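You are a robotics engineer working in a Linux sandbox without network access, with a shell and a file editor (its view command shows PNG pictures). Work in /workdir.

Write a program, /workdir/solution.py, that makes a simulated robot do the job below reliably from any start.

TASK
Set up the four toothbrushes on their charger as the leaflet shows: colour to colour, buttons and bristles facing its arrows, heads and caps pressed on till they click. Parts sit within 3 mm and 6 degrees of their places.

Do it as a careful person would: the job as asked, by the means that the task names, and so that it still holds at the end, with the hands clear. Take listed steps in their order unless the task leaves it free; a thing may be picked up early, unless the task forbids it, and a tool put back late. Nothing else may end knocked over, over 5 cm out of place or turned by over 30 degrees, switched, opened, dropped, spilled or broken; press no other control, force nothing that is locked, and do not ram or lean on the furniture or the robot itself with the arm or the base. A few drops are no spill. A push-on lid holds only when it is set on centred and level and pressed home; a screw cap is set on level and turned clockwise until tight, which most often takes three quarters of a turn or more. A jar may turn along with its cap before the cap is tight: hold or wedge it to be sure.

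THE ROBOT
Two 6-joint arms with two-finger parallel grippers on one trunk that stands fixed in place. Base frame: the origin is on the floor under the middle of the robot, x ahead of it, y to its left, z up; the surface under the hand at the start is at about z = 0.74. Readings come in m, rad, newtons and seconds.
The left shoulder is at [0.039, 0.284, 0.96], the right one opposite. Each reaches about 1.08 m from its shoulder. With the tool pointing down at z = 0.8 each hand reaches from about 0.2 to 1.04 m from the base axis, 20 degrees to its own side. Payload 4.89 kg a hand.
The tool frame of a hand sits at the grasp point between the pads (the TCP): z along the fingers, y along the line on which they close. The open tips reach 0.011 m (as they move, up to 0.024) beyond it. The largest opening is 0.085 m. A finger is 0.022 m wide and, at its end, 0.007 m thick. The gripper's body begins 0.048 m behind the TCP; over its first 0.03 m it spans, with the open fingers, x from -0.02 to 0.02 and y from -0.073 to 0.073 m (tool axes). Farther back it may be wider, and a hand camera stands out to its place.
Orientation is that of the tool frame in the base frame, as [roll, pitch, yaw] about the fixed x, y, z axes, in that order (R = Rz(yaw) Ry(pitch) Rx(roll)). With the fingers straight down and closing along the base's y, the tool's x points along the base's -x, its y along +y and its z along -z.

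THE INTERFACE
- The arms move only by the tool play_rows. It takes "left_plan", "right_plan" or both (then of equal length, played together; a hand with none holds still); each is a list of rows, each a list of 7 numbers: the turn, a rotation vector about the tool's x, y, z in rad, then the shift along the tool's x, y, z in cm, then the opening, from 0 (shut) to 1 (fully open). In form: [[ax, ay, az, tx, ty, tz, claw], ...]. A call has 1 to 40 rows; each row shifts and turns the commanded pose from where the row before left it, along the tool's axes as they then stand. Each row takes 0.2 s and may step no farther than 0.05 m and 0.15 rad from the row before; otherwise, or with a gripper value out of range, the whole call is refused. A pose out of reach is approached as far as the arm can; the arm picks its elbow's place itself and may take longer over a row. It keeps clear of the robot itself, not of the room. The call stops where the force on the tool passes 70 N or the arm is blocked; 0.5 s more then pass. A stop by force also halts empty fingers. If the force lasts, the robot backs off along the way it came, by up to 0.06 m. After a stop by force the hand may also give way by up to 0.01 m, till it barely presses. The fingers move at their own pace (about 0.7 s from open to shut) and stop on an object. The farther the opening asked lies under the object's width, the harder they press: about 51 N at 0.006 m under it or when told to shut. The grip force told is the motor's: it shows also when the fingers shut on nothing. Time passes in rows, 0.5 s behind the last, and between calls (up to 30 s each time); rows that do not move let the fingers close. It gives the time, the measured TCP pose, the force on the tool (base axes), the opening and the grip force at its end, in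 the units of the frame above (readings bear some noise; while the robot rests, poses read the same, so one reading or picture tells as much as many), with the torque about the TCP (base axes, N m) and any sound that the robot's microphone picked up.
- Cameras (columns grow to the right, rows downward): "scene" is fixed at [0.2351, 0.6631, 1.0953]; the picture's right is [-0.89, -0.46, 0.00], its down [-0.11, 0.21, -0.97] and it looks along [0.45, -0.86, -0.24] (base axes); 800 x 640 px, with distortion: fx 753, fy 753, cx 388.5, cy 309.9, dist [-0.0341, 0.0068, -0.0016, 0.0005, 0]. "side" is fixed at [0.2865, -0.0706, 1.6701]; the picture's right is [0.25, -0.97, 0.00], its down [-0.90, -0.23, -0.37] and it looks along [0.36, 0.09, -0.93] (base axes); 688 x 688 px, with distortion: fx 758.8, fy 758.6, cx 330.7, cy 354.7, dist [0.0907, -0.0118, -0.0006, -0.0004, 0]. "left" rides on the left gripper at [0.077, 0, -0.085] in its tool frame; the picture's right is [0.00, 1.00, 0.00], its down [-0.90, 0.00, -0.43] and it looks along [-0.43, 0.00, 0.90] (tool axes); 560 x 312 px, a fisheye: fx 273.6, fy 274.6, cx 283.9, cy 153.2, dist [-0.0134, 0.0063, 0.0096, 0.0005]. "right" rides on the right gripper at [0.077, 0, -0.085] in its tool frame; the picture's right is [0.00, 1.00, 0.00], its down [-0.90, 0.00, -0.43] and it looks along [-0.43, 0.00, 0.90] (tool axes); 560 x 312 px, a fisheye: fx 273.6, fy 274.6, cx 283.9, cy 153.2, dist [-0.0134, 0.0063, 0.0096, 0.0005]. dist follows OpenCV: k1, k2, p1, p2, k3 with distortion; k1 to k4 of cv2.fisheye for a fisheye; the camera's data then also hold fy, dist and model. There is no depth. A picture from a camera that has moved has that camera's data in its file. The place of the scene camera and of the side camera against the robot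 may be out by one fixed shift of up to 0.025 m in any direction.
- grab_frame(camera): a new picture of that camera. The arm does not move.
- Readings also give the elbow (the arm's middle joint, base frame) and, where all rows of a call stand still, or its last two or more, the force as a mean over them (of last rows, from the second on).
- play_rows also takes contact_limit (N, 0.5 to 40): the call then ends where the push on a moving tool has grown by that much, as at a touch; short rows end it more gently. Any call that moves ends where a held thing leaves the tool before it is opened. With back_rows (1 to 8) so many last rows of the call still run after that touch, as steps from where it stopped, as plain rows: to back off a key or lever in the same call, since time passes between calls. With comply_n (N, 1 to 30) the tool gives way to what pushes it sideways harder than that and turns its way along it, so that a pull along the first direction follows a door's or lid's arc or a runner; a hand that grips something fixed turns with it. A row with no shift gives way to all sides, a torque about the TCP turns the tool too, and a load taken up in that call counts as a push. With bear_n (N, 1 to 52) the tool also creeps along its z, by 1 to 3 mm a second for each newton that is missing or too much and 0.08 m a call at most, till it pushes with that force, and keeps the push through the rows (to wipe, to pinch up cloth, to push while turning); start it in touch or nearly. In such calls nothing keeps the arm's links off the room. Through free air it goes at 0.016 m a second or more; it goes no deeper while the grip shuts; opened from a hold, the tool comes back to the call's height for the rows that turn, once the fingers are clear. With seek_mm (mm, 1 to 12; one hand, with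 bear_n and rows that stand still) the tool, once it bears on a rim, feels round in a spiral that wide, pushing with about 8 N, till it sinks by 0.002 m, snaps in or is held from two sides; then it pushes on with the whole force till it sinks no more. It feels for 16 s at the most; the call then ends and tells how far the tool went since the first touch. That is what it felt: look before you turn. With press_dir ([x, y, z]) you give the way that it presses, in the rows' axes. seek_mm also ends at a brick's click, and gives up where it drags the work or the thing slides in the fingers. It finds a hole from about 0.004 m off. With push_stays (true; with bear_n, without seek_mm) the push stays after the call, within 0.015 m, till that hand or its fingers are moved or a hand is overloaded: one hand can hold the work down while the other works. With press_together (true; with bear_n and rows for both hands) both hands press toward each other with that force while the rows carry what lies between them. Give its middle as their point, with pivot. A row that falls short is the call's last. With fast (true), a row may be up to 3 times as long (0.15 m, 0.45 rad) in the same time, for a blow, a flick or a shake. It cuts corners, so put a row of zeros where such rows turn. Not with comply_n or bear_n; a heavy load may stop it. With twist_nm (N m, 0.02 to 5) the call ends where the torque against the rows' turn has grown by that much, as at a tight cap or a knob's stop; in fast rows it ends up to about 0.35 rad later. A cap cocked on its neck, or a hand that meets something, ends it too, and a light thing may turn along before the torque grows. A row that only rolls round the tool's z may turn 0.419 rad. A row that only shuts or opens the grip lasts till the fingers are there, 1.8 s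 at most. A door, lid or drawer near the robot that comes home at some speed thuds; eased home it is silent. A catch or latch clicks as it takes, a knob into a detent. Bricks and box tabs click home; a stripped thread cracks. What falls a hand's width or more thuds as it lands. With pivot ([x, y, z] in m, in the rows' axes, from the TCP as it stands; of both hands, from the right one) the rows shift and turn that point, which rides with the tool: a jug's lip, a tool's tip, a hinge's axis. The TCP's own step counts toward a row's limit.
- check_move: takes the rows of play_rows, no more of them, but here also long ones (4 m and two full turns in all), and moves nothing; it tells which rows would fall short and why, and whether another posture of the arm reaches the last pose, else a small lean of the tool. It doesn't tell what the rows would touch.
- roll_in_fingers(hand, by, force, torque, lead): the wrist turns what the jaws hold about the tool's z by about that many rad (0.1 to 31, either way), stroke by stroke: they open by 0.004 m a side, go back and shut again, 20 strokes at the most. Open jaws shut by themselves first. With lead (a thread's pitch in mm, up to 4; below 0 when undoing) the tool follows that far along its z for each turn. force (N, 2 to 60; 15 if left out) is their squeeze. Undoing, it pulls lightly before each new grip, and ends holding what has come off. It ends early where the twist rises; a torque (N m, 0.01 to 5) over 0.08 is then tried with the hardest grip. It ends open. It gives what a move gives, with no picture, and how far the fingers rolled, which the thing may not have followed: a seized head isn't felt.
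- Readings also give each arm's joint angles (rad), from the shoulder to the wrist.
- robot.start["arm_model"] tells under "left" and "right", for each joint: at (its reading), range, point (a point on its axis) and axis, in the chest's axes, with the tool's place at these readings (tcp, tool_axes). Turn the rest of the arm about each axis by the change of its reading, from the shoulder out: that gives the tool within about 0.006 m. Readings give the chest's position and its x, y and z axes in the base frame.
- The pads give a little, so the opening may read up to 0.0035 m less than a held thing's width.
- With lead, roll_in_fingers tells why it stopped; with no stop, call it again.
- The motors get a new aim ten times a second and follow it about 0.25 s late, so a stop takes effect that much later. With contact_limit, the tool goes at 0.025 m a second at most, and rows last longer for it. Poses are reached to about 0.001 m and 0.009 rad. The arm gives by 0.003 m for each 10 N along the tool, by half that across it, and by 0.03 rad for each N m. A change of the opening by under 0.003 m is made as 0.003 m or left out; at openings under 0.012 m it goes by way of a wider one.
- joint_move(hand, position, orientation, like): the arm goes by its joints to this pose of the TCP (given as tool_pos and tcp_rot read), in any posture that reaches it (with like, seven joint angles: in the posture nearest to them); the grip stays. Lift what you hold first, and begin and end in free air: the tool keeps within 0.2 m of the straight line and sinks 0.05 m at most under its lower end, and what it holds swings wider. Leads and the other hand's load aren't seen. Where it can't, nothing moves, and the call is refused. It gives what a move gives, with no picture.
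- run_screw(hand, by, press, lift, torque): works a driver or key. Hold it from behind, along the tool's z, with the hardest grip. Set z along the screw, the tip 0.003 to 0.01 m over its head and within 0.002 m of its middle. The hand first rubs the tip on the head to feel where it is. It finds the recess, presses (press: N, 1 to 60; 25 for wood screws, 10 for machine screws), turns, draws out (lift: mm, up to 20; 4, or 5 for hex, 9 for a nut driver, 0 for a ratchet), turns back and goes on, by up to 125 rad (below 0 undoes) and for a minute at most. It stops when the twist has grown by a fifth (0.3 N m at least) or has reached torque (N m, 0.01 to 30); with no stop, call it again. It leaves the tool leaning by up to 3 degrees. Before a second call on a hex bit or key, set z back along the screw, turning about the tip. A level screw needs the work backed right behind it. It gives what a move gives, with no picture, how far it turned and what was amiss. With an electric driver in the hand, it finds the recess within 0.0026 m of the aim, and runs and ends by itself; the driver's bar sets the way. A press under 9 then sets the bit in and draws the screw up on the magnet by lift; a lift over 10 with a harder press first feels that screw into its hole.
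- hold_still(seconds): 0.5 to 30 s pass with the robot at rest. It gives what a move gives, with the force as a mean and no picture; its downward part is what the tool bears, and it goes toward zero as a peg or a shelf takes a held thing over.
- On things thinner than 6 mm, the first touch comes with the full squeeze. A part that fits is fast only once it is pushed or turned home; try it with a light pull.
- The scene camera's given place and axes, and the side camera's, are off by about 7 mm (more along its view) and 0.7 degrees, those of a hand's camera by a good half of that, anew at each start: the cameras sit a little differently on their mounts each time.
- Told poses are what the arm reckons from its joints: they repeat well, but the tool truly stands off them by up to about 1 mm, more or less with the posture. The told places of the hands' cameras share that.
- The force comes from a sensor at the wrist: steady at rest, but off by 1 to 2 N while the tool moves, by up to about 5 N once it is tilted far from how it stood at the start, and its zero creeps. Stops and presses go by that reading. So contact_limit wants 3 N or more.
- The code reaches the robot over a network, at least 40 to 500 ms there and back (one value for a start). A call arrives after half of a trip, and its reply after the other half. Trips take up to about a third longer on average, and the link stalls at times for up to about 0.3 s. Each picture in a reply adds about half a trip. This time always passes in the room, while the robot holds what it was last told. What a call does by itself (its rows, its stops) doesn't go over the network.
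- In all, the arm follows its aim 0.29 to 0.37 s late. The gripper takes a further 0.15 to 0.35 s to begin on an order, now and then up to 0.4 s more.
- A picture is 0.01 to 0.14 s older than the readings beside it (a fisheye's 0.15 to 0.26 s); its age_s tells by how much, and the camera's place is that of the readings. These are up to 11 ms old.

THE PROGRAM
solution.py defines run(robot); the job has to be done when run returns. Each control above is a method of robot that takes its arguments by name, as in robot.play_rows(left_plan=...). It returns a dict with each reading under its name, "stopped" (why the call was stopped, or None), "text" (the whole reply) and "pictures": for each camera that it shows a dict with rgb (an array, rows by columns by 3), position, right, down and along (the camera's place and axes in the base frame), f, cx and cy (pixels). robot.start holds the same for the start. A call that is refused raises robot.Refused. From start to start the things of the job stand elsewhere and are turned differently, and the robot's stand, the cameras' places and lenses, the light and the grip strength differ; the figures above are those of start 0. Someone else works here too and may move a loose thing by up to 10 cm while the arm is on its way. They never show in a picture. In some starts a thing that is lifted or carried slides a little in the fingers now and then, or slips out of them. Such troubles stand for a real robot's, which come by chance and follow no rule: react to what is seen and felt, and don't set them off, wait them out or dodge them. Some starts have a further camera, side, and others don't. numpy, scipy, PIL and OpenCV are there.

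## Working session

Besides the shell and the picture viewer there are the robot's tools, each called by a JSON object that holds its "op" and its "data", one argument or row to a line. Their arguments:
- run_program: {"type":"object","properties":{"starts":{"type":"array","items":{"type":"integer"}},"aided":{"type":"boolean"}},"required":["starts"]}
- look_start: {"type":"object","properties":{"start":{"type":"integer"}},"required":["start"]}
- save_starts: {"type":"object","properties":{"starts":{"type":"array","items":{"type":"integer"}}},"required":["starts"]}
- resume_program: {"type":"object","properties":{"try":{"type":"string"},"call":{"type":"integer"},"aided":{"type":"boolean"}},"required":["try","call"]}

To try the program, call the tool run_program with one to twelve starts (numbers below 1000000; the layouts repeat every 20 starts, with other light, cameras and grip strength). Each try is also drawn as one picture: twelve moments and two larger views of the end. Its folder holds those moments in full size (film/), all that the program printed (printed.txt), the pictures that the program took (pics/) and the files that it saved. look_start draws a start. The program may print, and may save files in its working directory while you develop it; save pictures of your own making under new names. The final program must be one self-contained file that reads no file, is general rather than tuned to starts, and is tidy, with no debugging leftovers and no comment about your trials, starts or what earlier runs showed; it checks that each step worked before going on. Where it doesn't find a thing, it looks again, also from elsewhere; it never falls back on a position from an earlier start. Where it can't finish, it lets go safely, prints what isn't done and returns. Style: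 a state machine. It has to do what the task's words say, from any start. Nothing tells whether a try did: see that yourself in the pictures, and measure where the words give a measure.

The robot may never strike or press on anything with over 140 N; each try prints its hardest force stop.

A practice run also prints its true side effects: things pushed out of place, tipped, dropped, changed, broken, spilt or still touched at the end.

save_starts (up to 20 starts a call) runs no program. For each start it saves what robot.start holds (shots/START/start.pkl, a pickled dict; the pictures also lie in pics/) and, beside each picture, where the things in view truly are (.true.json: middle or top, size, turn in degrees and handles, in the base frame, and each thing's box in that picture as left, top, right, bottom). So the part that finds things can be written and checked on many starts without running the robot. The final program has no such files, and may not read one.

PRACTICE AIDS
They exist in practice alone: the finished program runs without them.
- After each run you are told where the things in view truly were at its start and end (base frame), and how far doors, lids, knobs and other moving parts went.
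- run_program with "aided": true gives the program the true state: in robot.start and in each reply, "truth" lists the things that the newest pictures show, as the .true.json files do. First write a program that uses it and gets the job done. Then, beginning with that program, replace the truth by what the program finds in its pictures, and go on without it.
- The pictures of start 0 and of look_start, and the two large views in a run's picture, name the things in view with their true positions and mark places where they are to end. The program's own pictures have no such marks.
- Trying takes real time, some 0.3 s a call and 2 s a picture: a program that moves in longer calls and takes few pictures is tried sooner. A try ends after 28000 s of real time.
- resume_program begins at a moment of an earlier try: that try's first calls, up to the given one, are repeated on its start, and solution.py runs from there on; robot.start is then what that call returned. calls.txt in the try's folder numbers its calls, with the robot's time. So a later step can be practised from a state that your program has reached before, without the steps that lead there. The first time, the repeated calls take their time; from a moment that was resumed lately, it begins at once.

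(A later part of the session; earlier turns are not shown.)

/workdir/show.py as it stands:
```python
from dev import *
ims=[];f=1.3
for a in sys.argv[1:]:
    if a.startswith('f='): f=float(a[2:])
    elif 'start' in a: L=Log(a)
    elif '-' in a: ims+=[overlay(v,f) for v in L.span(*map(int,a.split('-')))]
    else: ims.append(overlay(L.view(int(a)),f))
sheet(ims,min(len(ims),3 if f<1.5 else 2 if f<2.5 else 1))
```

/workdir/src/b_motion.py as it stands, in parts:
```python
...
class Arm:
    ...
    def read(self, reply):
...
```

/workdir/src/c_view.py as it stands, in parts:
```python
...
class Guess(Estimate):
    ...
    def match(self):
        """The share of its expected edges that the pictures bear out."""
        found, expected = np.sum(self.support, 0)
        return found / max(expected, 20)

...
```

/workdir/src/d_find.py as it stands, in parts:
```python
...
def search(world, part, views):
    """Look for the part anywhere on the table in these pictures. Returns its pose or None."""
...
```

{"op": "run_program", "data": {
  "starts": [0,1,3,5],
  "aided": true
}}

```text
start 0: the program ran to its end; ended at 1247 s after 533 calls; force stops 0; side effects: none; picture: runs/009_start0/film.png
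truly, at the start (base frame, m): family charger middle [0.533, 0.009, 0.769], turned -39.0 degrees; blue toothbrush handle middle [0.688, 0.165, 0.82], turned -65.0 degrees; orange toothbrush handle middle [0.588, 0.166, 0.82], turned -130.0 degrees; green toothbrush handle middle [0.738, 0.245, 0.82], turned -40.0 degrees; pink toothbrush handle middle [0.638, 0.246, 0.82], turned -105.0 degrees; blue brush head middle [0.684, -0.225, 0.785], turned -120.0 degrees; blue brush cap middle [0.771, -0.209, 0.762], turned 37.0 degrees; orange brush head middle [0.594, -0.314, 0.785], turned -55.0 degrees; orange brush cap middle [0.784, 0.145, 0.762], turned -100.0 degrees; green brush head middle [0.594, -0.224, 0.785], turned -80.0 degrees; green brush cap middle [0.733, -0.152, 0.762], turned 158.0 degrees; pink brush head middle [0.684, -0.315, 0.785], turned -140.0 degrees; pink brush cap middle [0.789, -0.018, 0.762], turned -20.0 degrees; toothbrush board middle [0.686, -0.035, 0.751], turned -90.0 degrees
truly, at the end (base frame, m): family charger middle [0.434, -0.04, 0.759], turned -90.0 degrees; blue toothbrush handle middle [0.441, 0.051, 0.826], turned -91.0 degrees; orange toothbrush handle middle [0.441, -0.009, 0.826], turned -91.0 degrees; green toothbrush handle middle [0.44, -0.07, 0.826], turned -90.0 degrees; pink toothbrush handle middle [0.44, -0.129, 0.826], turned -90.0 degrees; blue brush head middle [0.441, 0.051, 0.913], turned -90.0 degrees; blue brush cap middle [0.441, 0.051, 0.936], turned 29.0 degrees; orange brush head middle [0.44, -0.01, 0.913], turned -90.0 degrees; orange brush cap middle [0.44, -0.01, 0.936], turned 44.0 degrees; green brush head middle [0.44, -0.07, 0.913], turned -90.0 degrees; green brush cap middle [0.44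, -0.07, 0.936], turned 9.0 degrees; pink brush head middle [0.44, -0.129, 0.913], turned -90.0 degrees; pink brush cap middle [0.44, -0.129, 0.936], turned 0.0 degrees
truly, parts that move: entrance handle turns from 0 (shut) to 35 (open) degrees: -0 at the start, -0 to -0 on the way, -0 at the end
setbacks 2 open []

start 1: the program ran to its end; ended at 1626 s after 718 calls; force stops 0; side effects: none; picture: runs/009_start1/film.png
truly, at the start (base frame, m): family charger middle [0.637, -0.146, 0.769], turned 56.0 degrees; blue toothbrush handle middle [0.737, 0.039, 0.82], turned -66.0 degrees; orange toothbrush handle middle [0.637, 0.041, 0.82], turned -131.0 degrees; green toothbrush handle middle [0.789, 0.118, 0.82], turned -41.0 degrees; pink toothbrush handle middle [0.689, 0.12, 0.82], turned -106.0 degrees; blue brush head middle [0.73, -0.351, 0.785], turned -121.0 degrees; blue brush cap middle [0.827, 0.024, 0.762], turned -46.0 degrees; orange brush head middle [0.638, -0.44, 0.785], turned -56.0 degrees; orange brush cap middle [0.823, -0.183, 0.762], turned 119.0 degrees; green brush head middle [0.64, -0.35, 0.785], turned -81.0 degrees; green brush cap middle [0.795, -0.37, 0.762], turned -33.0 degrees; pink brush head middle [0.728, -0.441, 0.785], turned -141.0 degrees; pink brush cap middle [0.883, -0.332, 0.762], turned -1.0 degrees; toothbrush board middle [0.733, -0.161, 0.751], turned -91.0 degrees
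truly, at the end (base frame, m): family charger middle [0.475, -0.16, 0.759], turned -90.0 degrees; blue toothbrush handle middle [0.481, -0.071, 0.826], turned -91.0 degrees; orange toothbrush handle middle [0.481, -0.13, 0.826], turned -90.0 degrees; green toothbrush handle middle [0.482, -0.191, 0.826], turned -90.0 degrees; pink toothbrush handle middle [0.481, -0.251, 0.826], turned -85.0 degrees; blue brush head middle [0.481, -0.071, 0.913], turned -90.0 degrees; blue brush cap middle [0.481, -0.071, 0.936], turned 0.0 degrees; orange brush head middle [0.481, -0.13, 0.913], turned -90.0 degrees; orange brush cap middle [0.481, -0.13, 0.936], turned 0.0 degrees; green brush head middle [0.482, -0.191, 0.913], turned -90.0 degrees; green brush cap middle [0.482, -0.191, 0.936], turned 0.0 degrees; pink brush head middle [0.481, -0.251, 0.913], turned -90.0 degrees; pink brush cap middle [0.481, -0.251, 0.936], turned 4.0 degrees
truly, parts that move: entrance handle turns from 0 (shut) to 35 (open) degrees: -0 at the start, -0 to -0 on the way, -0 at the end
setbacks 3 open []

start 3: the program ran to its end; ended at 995 s after 456 calls; force stops 0; side effects: none; picture: runs/009_start3/film.png
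truly, at the start (base frame, m): family charger middle [0.548, -0.096, 0.769], turned 174.0 degrees; blue toothbrush handle middle [0.638, 0.153, 0.82], turned -66.0 degrees; orange toothbrush handle middle [0.538, 0.155, 0.82], turned -131.0 degrees; green toothbrush handle middle [0.689, 0.232, 0.82], turned -41.0 degrees; pink toothbrush handle middle [0.589, 0.234, 0.82], turned -106.0 degrees; blue brush head middle [0.631, -0.237, 0.785], turned -121.0 degrees; blue brush cap middle [0.759, -0.003, 0.762], turned -37.0 degrees; orange brush head middle [0.539, -0.326, 0.785], turned -56.0 degrees; orange brush cap middle [0.773, -0.084, 0.762], turned 115.0 degrees; green brush head middle [0.541, -0.236, 0.785], turned -81.0 degrees; green brush cap middle [0.651, -0.016, 0.762], turned -108.0 degrees; pink brush head middle [0.629, -0.327, 0.785], turned -141.0 degrees; pink brush cap middle [0.675, -0.276, 0.762], turned 154.0 degrees; toothbrush board middle [0.634, -0.047, 0.751], turned -91.0 degrees
truly, at the end (base frame, m): family charger middle [0.374, -0.04, 0.759], turned -90.0 degrees; blue toothbrush handle middle [0.38, 0.05, 0.826], turned -91.0 degrees; orange toothbrush handle middle [0.38, -0.011, 0.826], turned -90.0 degrees; green toothbrush handle middle [0.38, -0.07, 0.826], turned -90.0 degrees; pink toothbrush handle middle [0.38, -0.131, 0.826], turned -90.0 degrees; blue brush head middle [0.38, 0.05, 0.913], turned -90.0 degrees; blue brush cap middle [0.38, 0.05, 0.936], turned 30.0 degrees; orange brush head middle [0.38, -0.011, 0.913], turned -90.0 degrees; orange brush cap middle [0.38, -0.011, 0.936], turned 0.0 degrees; green brush head middle [0.38, -0.07, 0.913], turned -90.0 degrees; green brush cap middle [0.38, -0.07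, 0.936], turned 0.0 degrees; pink brush head middle [0.38, -0.131, 0.913], turned -90.0 degrees; pink brush cap middle [0.38, -0.131, 0.936], turned -61.0 degrees
truly, parts that move: entrance handle turns from 0 (shut) to 35 (open) degrees: -0 at the start, -0 to -0 on the way, -0 at the end
setbacks 0 open []

start 5: the program ran to its end; ended at 1099 s after 491 calls; force stops 0; side effects: none; picture: runs/009_start5/film.png
truly, at the start (base frame, m): family charger middle [0.445, -0.062, 0.767], turned 17.0 degrees; blue toothbrush handle middle [0.636, 0.073, 0.82], turned -67.0 degrees; orange toothbrush handle middle [0.536, 0.077, 0.82], turned -132.0 degrees; green toothbrush handle middle [0.689, 0.152, 0.82], turned -42.0 degrees; pink toothbrush handle middle [0.589, 0.155, 0.82], turned -107.0 degrees; blue brush head middle [0.621, -0.316, 0.785], turned -122.0 degrees; blue brush cap middle [0.663, -0.069, 0.762], turned -16.0 degrees; orange brush head middle [0.528, -0.403, 0.785], turned -57.0 degrees; orange brush cap middle [0.673, -0.326, 0.762], turned 57.0 degrees; green brush head middle [0.531, -0.313, 0.785], turned -82.0 degrees; green brush cap middle [0.775, 0.049, 0.762], turned 159.0 degrees; pink brush head middle [0.618, -0.406, 0.785], turned -142.0 degrees; pink brush cap middle [0.639, -0.174, 0.762], turned 159.0 degrees; toothbrush board middle [0.628, -0.126, 0.751], turned -92.0 degrees
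truly, at the end (base frame, m): family charger middle [0.375, -0.12, 0.759], turned -90.0 degrees; blue toothbrush handle middle [0.382, -0.031, 0.826], turned -90.0 degrees; orange toothbrush handle middle [0.381, -0.09, 0.826], turned -90.0 degrees; green toothbrush handle middle [0.38, -0.151, 0.826], turned -89.0 degrees; pink toothbrush handle middle [0.381, -0.21, 0.826], turned -91.0 degrees; blue brush head middle [0.381, -0.031, 0.913], turned -90.0 degrees; blue brush cap middle [0.381, -0.031, 0.936], turned 29.0 degrees; orange brush head middle [0.381, -0.09, 0.913], turned -90.0 degrees; orange brush cap middle [0.381, -0.09, 0.936], turned 0.0 degrees; green brush head middle [0.38, -0.151, 0.913], turned -90.0 degrees; green brush cap middle [0.381, -0.151, 0.936], turned 0.0 degrees; pink brush head middle [0.381, -0.21, 0.913], turned -90.0 degrees; pink brush cap middle [0.381, -0.21, 0.936], turned -75.0 degrees
truly, parts that move: entrance handle turns from 0 (shut) to 35 (open) degrees: -0 at the start, -0 to -0 on the way, -0 at the end
setbacks 0 open []
```

```bash
cd /workdir && cat > summ.py <<'E'
import sys,re,glob
for d in sorted(sum((glob.glob(f'/workdir/runs/{a}' if 'start' in a else f'/workdir/runs/{a}_*') for a in sys.argv[1:] if a[0]!='-'),[])):
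    T=open(d+'/trace.txt').read().splitlines();print('==',d.split('/')[-1],T[-1][:60]);row=[];st='';pk=''
    for l in T:
        b=l.split('] ',1)[-1];n=l[1:].split(' ')[0]
        m=re.match(r'(\w+) cpu \d+ ?(\w+ \w+)?',b)
        if m:
            if st=='press': row.append('%s h%s F%d%s'%(pk,h,F,'' if snap or 'ha' in pk else ' NOSNAP@'+n))
            st=m[1]
            if st=='pick': pk=''.join(x[:k] for x,k in zip((m[2] or 'c h').split(),(1,2)))
            if st=='slide_on': F=0;snap=False;h='?'
        m=re.search(r'F \[(.*?)\]',b)
        if m and st in('slide_on','press'): F=max(F,abs(float(m[1].split()[2])));snap|='snap' in b
        elif m and (max(abs(float(x)) for x in m[1].split())>16 or 'thud' in b): print('   ',st,l[:130])
        if 'HEIGHT' in b: h='%.0f'%float(b.split()[-1])
        elif 'OFF' in b: pass
        elif 'NOTE' in b and 'All four' not in b or 'MISF' in b or 'Error' in b: print('   ',re.sub(r' +',' ',l)[:150])
    if '-p' in sys.argv: print('   ',' | '.join(row))
    else:
        for r in row:
            if 'NOSNAP' in r: print('   ',r)
E
python summ.py 009 -p; grep -n "plan .* seat" runs/009_start3/trace.txt | tail -4 | cut -c1-200
```

```text
== 009_start0 [533 1247s] END setbacks 2
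    [127 309s] NOTE pick: the left arm stopped on its way: stopped in row 6 (left hand): the held thing left the tool; the commanded pose is now the measu
    [151 368s] NOTE pick: the left arm stopped on its way: stopped in row 8 (left hand): the held thing left the tool; the commanded pose is now the measu
    oha h-0 F1 | bha h1 F1 | gha h0 F1 | pha h0 F1 | ohe h4 F16 | ghe h5 F20 | phe h5 F30 | bhe h5 F32 | gca h1 F1 | bca h3 F30 | oca h-0 F2 | pca h0 F1
== 009_start1 [718 1626s] END setbacks 3
    [300 691s] NOTE line_up: the left arm stopped on its way: stopped in row 6 (left hand): the held thing left the tool; the commanded pose is now the me
    [340 774s] NOTE pick: the left arm stopped on its way: stopped in row 7 (left hand): the held thing left the tool; the commanded pose is now the measu
    [413 947s] NOTE pick: the left arm stopped on its way: stopped in row 6 (left hand): the held thing left the tool; the commanded pose is now the measu
    oha h0 F1 | pha h0 F1 | bha h1 F1 | gha h1 F1 | ohe h4 F18 | ghe h5 F18 | phe h5 F32 | bhe h3 F15 | gca h1 F2 | oca h1 F1 | bca h1 F2 | pca h1 F30
== 009_start3 [456 995s] END setbacks 0
    oha h0 F1 | pha h-1 F2 | bha h1 F1 | gha h0 F1 | ohe h3 F16 | ghe h6 F31 | phe h3 F16 | bhe h5 F24 | gca h2 F24 | pca h-1 F2 | oca h1 F20 | bca h3 F26
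== 009_start5 [491 1099s] END setbacks 0
    [124 294s] NOTE pick: the pink handle does not show where it was
    oha h0 F2 | pha h-0 F2 | bha h1 F2 | gha h-0 F2 | ohe h4 F18 | ghe h5 F20 | phe h5 F27 | bhe h5 F30 | pca h0 F30 | bca h2 F3 | oca h1 F4 | gca h2 F1
204:[334 728s]    plan right seat cost 2.27 w 0.024 at [21. -0. 18.] pick z [-0. -0. -1.] x [ 0.32  0.95 -0.  ] place z [-1.  0. -0.] x [-0.   -0.01  1.  ] [ 0.401 -0.07   0.938]
228:[366 798s]    plan right seat cost 1.97 w 0.024 at [20. -0. 28.] pick z [-0.69  0.33 -0.64] x [-0.58  0.28  0.77] place z [-0.32  0.56 -0.77] x [ 0.38 -0.66 -0.64] [ 0.39  -0.148  0.949]
249:[394 861s]    plan right seat cost 2.20 w 0.024 at [21.  0. 18.] pick z [ 0. -0. -1.] x [ 0.43 -0.9   0.  ] place z [-1. -0.  0.] x [ 0. -0.  1.] [ 0.401 -0.011  0.939]
273:[425 932s]    plan right seat cost 2.30 w 0.024 at [23.  0. 25.] pick z [ 0.4  -0.3  -0.87] x [-0.69  0.52 -0.5 ] place z [-0.75 -0.43 -0.5 ] x [-0.43 -0.25  0.86] [0.4   0.062 0.944]
```

View /workdir/runs/009_start3/film.png

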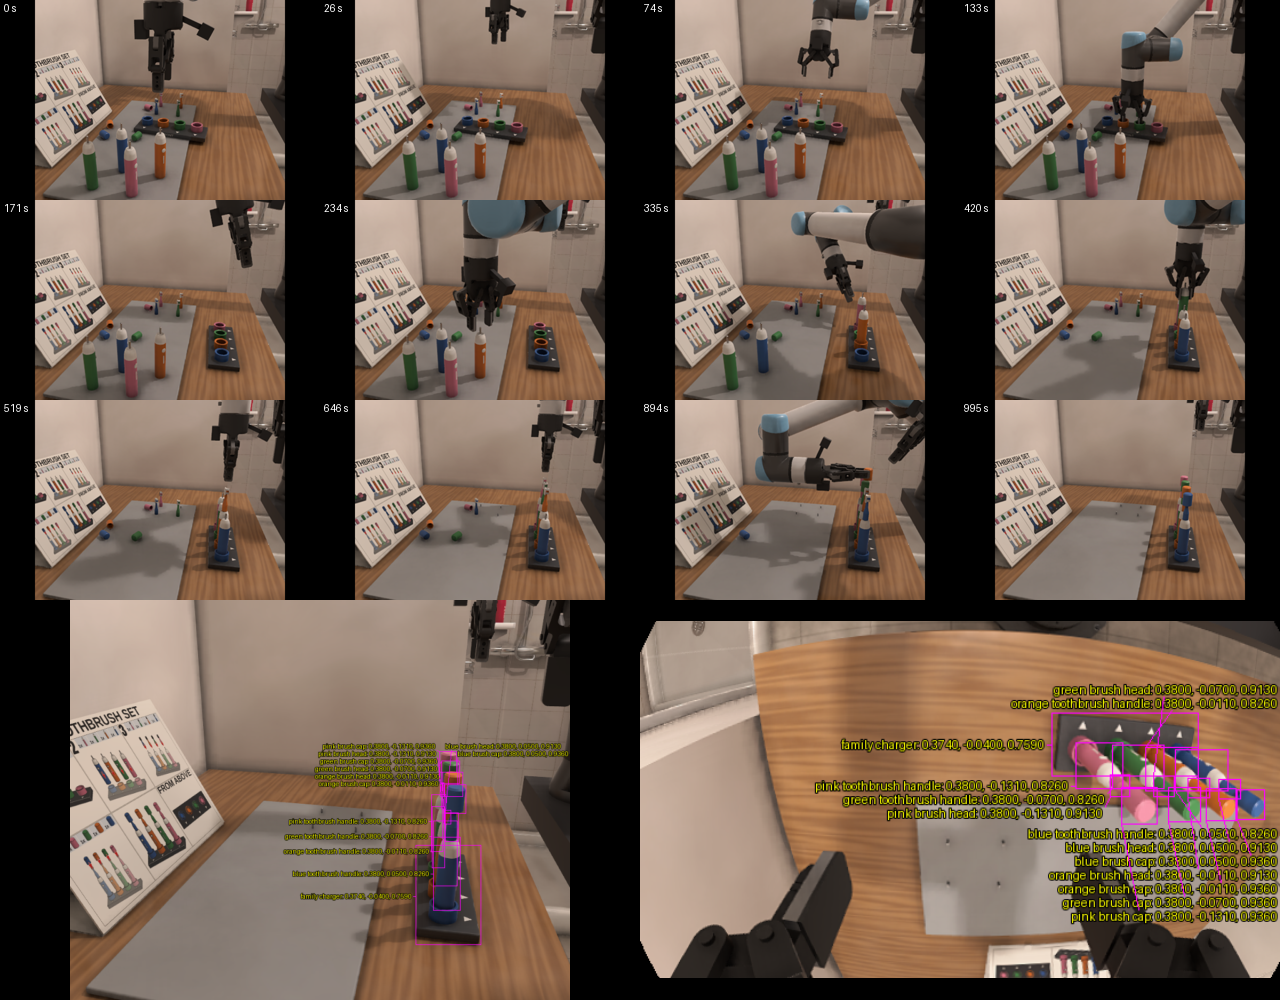

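```bash
cd /workdir && grep "pink handle" runs/009_start1/trace.txt | cut -c1-170; n=$(grep -n "pick cpu.*pink head" runs/009_start1/trace.txt | head -1 | cut -d: -f1); sed -n "$n,+24p" runs/009_start1/trace.txt | cut -c1-170;  n=$(grep -n "pick cpu.*pink cap" runs/009_start1/trace.txt | head -1 | cut -d: -f1); sed -n "$n,+24p" runs/009_start1/trace.txt | cut -c1-190
```

```text
[235 534s] plan_part cpu 125 pink handle [0.6884 0.1198 0.8201] tilt 0.1 yaw 90.2 | err [-0.6 -0.2  0.1] T 0 -106.0
[239 545s] pick cpu 127 pink handle [0.6887 0.1196 0.8204] tilt 0.1 yaw -106.2 | err [-0.3 -0.4  0.4] T 0 -106.0
[241 551s]    fit pick [0.79] moved 0.1 0.0 pink handle [0.6887 0.1196 0.8204] tilt 0.1 yaw -106.2 | err [-0.3 -0.4  0.4] T 0 -106.0
[251 577s]    fit measure_held [1.   0.86 0.89] moved 0.5 0.1 pink handle [ 0.4805 -0.2496  0.8786] tilt 0.1 yaw -90.0 | err [-0.5 -0.6  0.6] T 0 -85.0
[263 606s]    fit sits_right [0.69 0.94 0.97] moved 0.2 0.1 pink handle [ 0.4811 -0.2506  0.8263] tilt 0.1 yaw -87.0 | err [ 0.1 -0.6  0.3] T 0 -85.0
[263 606s] choose cpu 129 pink handle [ 0.4811 -0.2506  0.8263] tilt 0.1 yaw -87.0 | err [ 0.1 -0.6  0.3] T 0 -85.0
[536 1223s]    fit measure_held [0.95 0.88 0.3 ] moved 1.1 0.0 pink handle [ 0.4812 -0.2502  0.8268] tilt 0.0 yaw -87.0 | err [ 0.2 -0.2  0.8] T 0 -85.0
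[555 1255s]    fit sits_right [0.84 0.93] moved 0.3 0.0 pink handle [ 0.4812 -0.2502  0.8266] tilt 0.1 yaw -87.0 | err [0.2 0.8 0.6] T 0 -85.0
[524 1195s] pick cpu 181 pink head [ 0.7276 -0.4409  0.7855] tilt 0.0 yaw -144.2 | err [-0.4  0.1  0.5] T 0 -141.0
[524 1195s]    plan right seat cost 0.46 w 0.01 at [ 0.  0. 65.] pick z [-0. -0. -1.] x [-0.58  0.81  0.  ] place z [ 0.  0. -1.] x [-1. -0. -0.] [ 0.48  -0.251  0.943]
[526 1198s]    fit pick [1.] moved 0.3 0.0 pink head [ 0.7278 -0.4411  0.7855] tilt 0.0 yaw -144.2 | err [-0.2 -0.1  0.5] T 0 -141.0
[530 1207s] line_up cpu 181 
[536 1223s]    fit measure_held [1. 1. 1.] moved 0.7 0.5 pink head [ 0.4807 -0.2505  0.9644] tilt 0.6 yaw -89.6 | err [-0.3  0.5  0.4] T 0 -90.0
[536 1223s]    fit measure_held [0.95 0.88 0.3 ] moved 1.1 0.0 pink handle [ 0.4812 -0.2502  0.8268] tilt 0.0 yaw -87.0 | err [ 0.2 -0.2  0.8] T 0 -85.0
[536 1223s] slide_on cpu 182 
[537 1226s]       right z 0.9677 F [1. 0. 1.] w 0.0097   
[538 1229s]       right z 0.9488 F [ 0.  0. -0.] w 0.0097 stopped in row 12 (right hand): the forc  
[538 1229s]    NOTE HEIGHT 4.9177363718930565
[540 1229s]    fit slide_on [1. 1.] moved 0.5 0.1 pink head [ 0.4816 -0.2503  0.9188] tilt 0.3 yaw -89.6 | err [-0.4  0.7  0.8] T 1 -90.0
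[540 1229s]    NOTE OFF [-0.54337345  0.1253821   4.99100115]
[540 1229s] press cpu 183 
[541 1231s]       right z 0.9489 F [-0.  0.  5.] w 0.0097   
[542 1232s]       right z 0.9489 F [-1.  0. 13.] w 0.0097   
[543 1233s]       right z 0.9487 F [-2.  0. 17.] w 0.0097   
[544 1234s]       right z 0.9484 F [-2.  0. 22.] w 0.0097   
[545 1236s]       right z 0.9475 F [-2.  0. 26.] w 0.0097   
[546 1237s]       right z 0.9474 F [-3.  0. 32.] w 0.0097   
[547 1238s]       right z 0.9435 F [-2.  0. 29.] w 0.0097  snap 
[548 1239s]       right z 0.9436 F [1. 1. 0.] w 0.0097   
[549 1241s]       right z 0.9436 F [1. 1. 1.] w 0.0246   
[550 1243s]       right z 0.9937 F [1. 1. 0.] w 0.0246   
[550 1243s] verify cpu 183 
[555 1255s]    fit sits_right [0.98 1.  ] moved 0.7 0.4 pink head [ 0.4809 -0.2502  0.9145] tilt 0.3 yaw -89.9 | err [-0.1  0.8  1.5] T 1 -90.0
[687 1554s] pick cpu 204 pink cap [ 0.8836 -0.3314  0.762 ] tilt 90.0 yaw 100.6 | err [0.6 0.6 0. ] T 89 -1.0
[687 1554s]    plan right seat cost 1.70 w 0.024 at [21. -0. 18.] pick z [-0.  0. -1.] x [-0.2   0.98  0.  ] place z [-1.    0.01 -0.01] x [-0.01  0.    1.  ] [ 0.502 -0.25   0.939]
[689 1559s]    fit pick [1.] moved 0.3 0.2 pink cap [ 0.8833 -0.3313  0.7621] tilt 90.0 yaw 99.8 | err [0.3 0.7 0.1] T 89 -1.0
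[693 1568s] line_up cpu 204 
[699 1588s]    fit measure_held [1.   1.   0.97] moved 0.7 1.2 pink cap [ 0.481  -0.25    0.9881] tilt 1.0 yaw 90.1 | err [0.  1.  1.1] T 1 4.0
[699 1588s]    fit measure_held [0.92 1.   1.  ] moved 1.3 0.7 pink head [ 0.4811 -0.2501  0.9157] tilt 0.7 yaw -89.9 | err [0.1 0.9 2.7] T 0 -90.0
[699 1588s] slide_on cpu 206 
[700 1590s]       right z 0.975 F [-3. -4.  2.] w 0.0238   
[701 1594s]       right z 0.9411 F [-2. -4.  3.] w 0.0238 stopped in row 18 (right hand): the forc  
[701 1594s]    NOTE HEIGHT 1.0394356304715568
[703 1594s]    fit slide_on [1. 1.] moved 0.7 0.9 pink cap [ 0.4809 -0.2502  0.9385] tilt 1.2 yaw 90.1 | err [-0.1 -0.2  0.5] T 1 4.0
[703 1594s]    NOTE OFF [-0.17155887  0.2165895   0.76464142]
[703 1594s] press cpu 206 
[704 1596s]       right z 0.9409 F [-2. -4. 11.] w 0.0238   
[705 1597s]       right z 0.9407 F [-2. -4. 17.] w 0.0238   
[706 1598s]       right z 0.9405 F [-2. -4. 26.] w 0.0238   
[707 1599s]       right z 0.9392 F [-2. -4. 30.] w 0.0238  snap 
[708 1601s]       right z 0.9395 F [-2. -4.  5.] w 0.0238   
[709 1602s]       right z 0.9387 F [-2. -4.  2.] w 0.0374   
[710 1604s]       right z 0.9395 F [-3. -4.  2.] w 0.0374   
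[710 1604s] verify cpu 206 
[715 1619s]    fit sits_right [1. 1.] moved 1.0 0.2 pink cap [ 0.4812 -0.2501  0.9367] tilt 0.2 yaw -89.9 | err [0.2 0.9 0.7] T 0 4.0
[715 1619s]    fit sits_right [0.77 0.79] moved 0.8 0.3 pink head [ 0.4812 -0.2502  0.915 ] tilt 0.3 yaw -89.9 | err [0.2 0.8 2. ] T 0 -90.0
[715 1619s] choose cpu 207 pink cap [ 0.4812 -0.2501  0.9367] tilt 0.2 yaw -89.9 | err [0.2 0.9 0.7] T 0 4.0
[715 1619s] inspect cpu 207 
```

```bash
cd /workdir && cat > yaws.py <<'E'
import re,glob,sys,numpy as np
from collections import defaultdict
R=defaultdict(list)
for f in sum((glob.glob(f'runs/{a}*/trace.txt') for a in sys.argv[1:]),[]):
    st=None
    for l in open(f):
        m=re.search(r'(pick cpu|fit sits_right|fit measure_held).* (\w+) (handle|head) \[.*yaw (\S+) \| err .* T (\d+) (\S+)',l)
        if 'pick cpu' in l: cur=l.split()[5:7]
        if m and int(m[5])<10 and [m[2],m[3]]==cur: R[m[1],m[3]].append((round((float(m[4])-float(m[6])+180)%360-180,1),f.split('/')[1]+'@'+l[1:].split()[0]))
for k,r in R.items():
    e=np.array([x[0] for x in r]);print(k,len(e),'mean %.1f sd %.1f'%(e.mean(),e.std()),sorted(r,key=lambda x:-abs(x[0]))[:5])
E
python yaws.py 009; ./seg 009_start1 251 258;  ./py show.py f=2 009_start1 258-263
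```

```text
('pick cpu', 'handle') 21 mean 0.1 sd 0.5 [(0.9, '009_start1@267'), (-0.8, '009_start1@406'), (-0.8, '009_start0@121'), (0.7, '009_start3@147'), (0.7, '009_start5@155')]
('fit measure_held', 'handle') 25 mean -21.6 sd 56.3 [(-173.9, '009_start1@386'), (-173.9, '009_start1@386'), (-173.9, '009_start1@386'), (-7.0, '009_start1@420'), (-7.0, '009_start1@420')]
('fit sits_right', 'handle') 16 mean -0.6 sd 1.3 [(2.3, '009_start3@169'), (-2.3, '009_start0@207'), (-2.1, '009_start0@117'), (-2.0, '009_start1@263'), (-1.7, '009_start1@235')]
('pick cpu', 'head') 16 mean -2.4 sd 4.4 [(-11.0, '009_start3@300'), (-10.1, '009_start5@315'), (-8.9, '009_start0@369'), (-8.0, '009_start1@561'), (-3.8, '009_start0@330')]
('fit measure_held', 'head') 16 mean 0.1 sd 0.3 [(0.6, '009_start0@381'), (0.6, '009_start5@327'), (0.4, '009_start1@536'), (0.4, '009_start0@342'), (0.3, '009_start1@470')]
('fit sits_right', 'head') 16 mean -0.1 sd 0.1 [(-0.2, '009_start0@293'), (-0.2, '009_start0@326'), (-0.2, '009_start0@361'), (-0.2, '009_start0@401'), (0.1, '009_start1@487')]
[251 577s]    fit measure_held [1.   0.86 0.89] moved 0.5 0.1 pink handle [ 0.4805 -0.2496  0.8786] tilt 0.1 yaw -90.0 | err [-0.5 -0.6  0.6] T 0 -85.0
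[251 577s]    fit measure_held [0.86 0.95 0.99] moved 0.3 0.2 charger [ 0.4746 -0.1604  0.7592] tilt 0.0 yaw -89.8 | err [-0.4 -0.4  0.2] T 0 -90.0
[251 577s] slide_on cpu 128 
[252 579s]       left z 0.8944 F [ 0.  0. -1.] w 0.0281   
[253 583s]       left z 0.8665 F [0. 0. 1.] w 0.0281 stopped in row 15 (left hand): the force  
[253 583s]    NOTE HEIGHT 0.05242471371410896
[253 583s] press cpu 128 
[254 585s]       left z 0.8665 F [-0.  0.  1.] w 0.0281   
[255 586s]       left z 0.8666 F [0. 0. 1.] w 0.0417   
[256 588s]       left z 0.9159 F [-0.  0. -0.] w 0.0417   
[256 588s] verify cpu 128 
```

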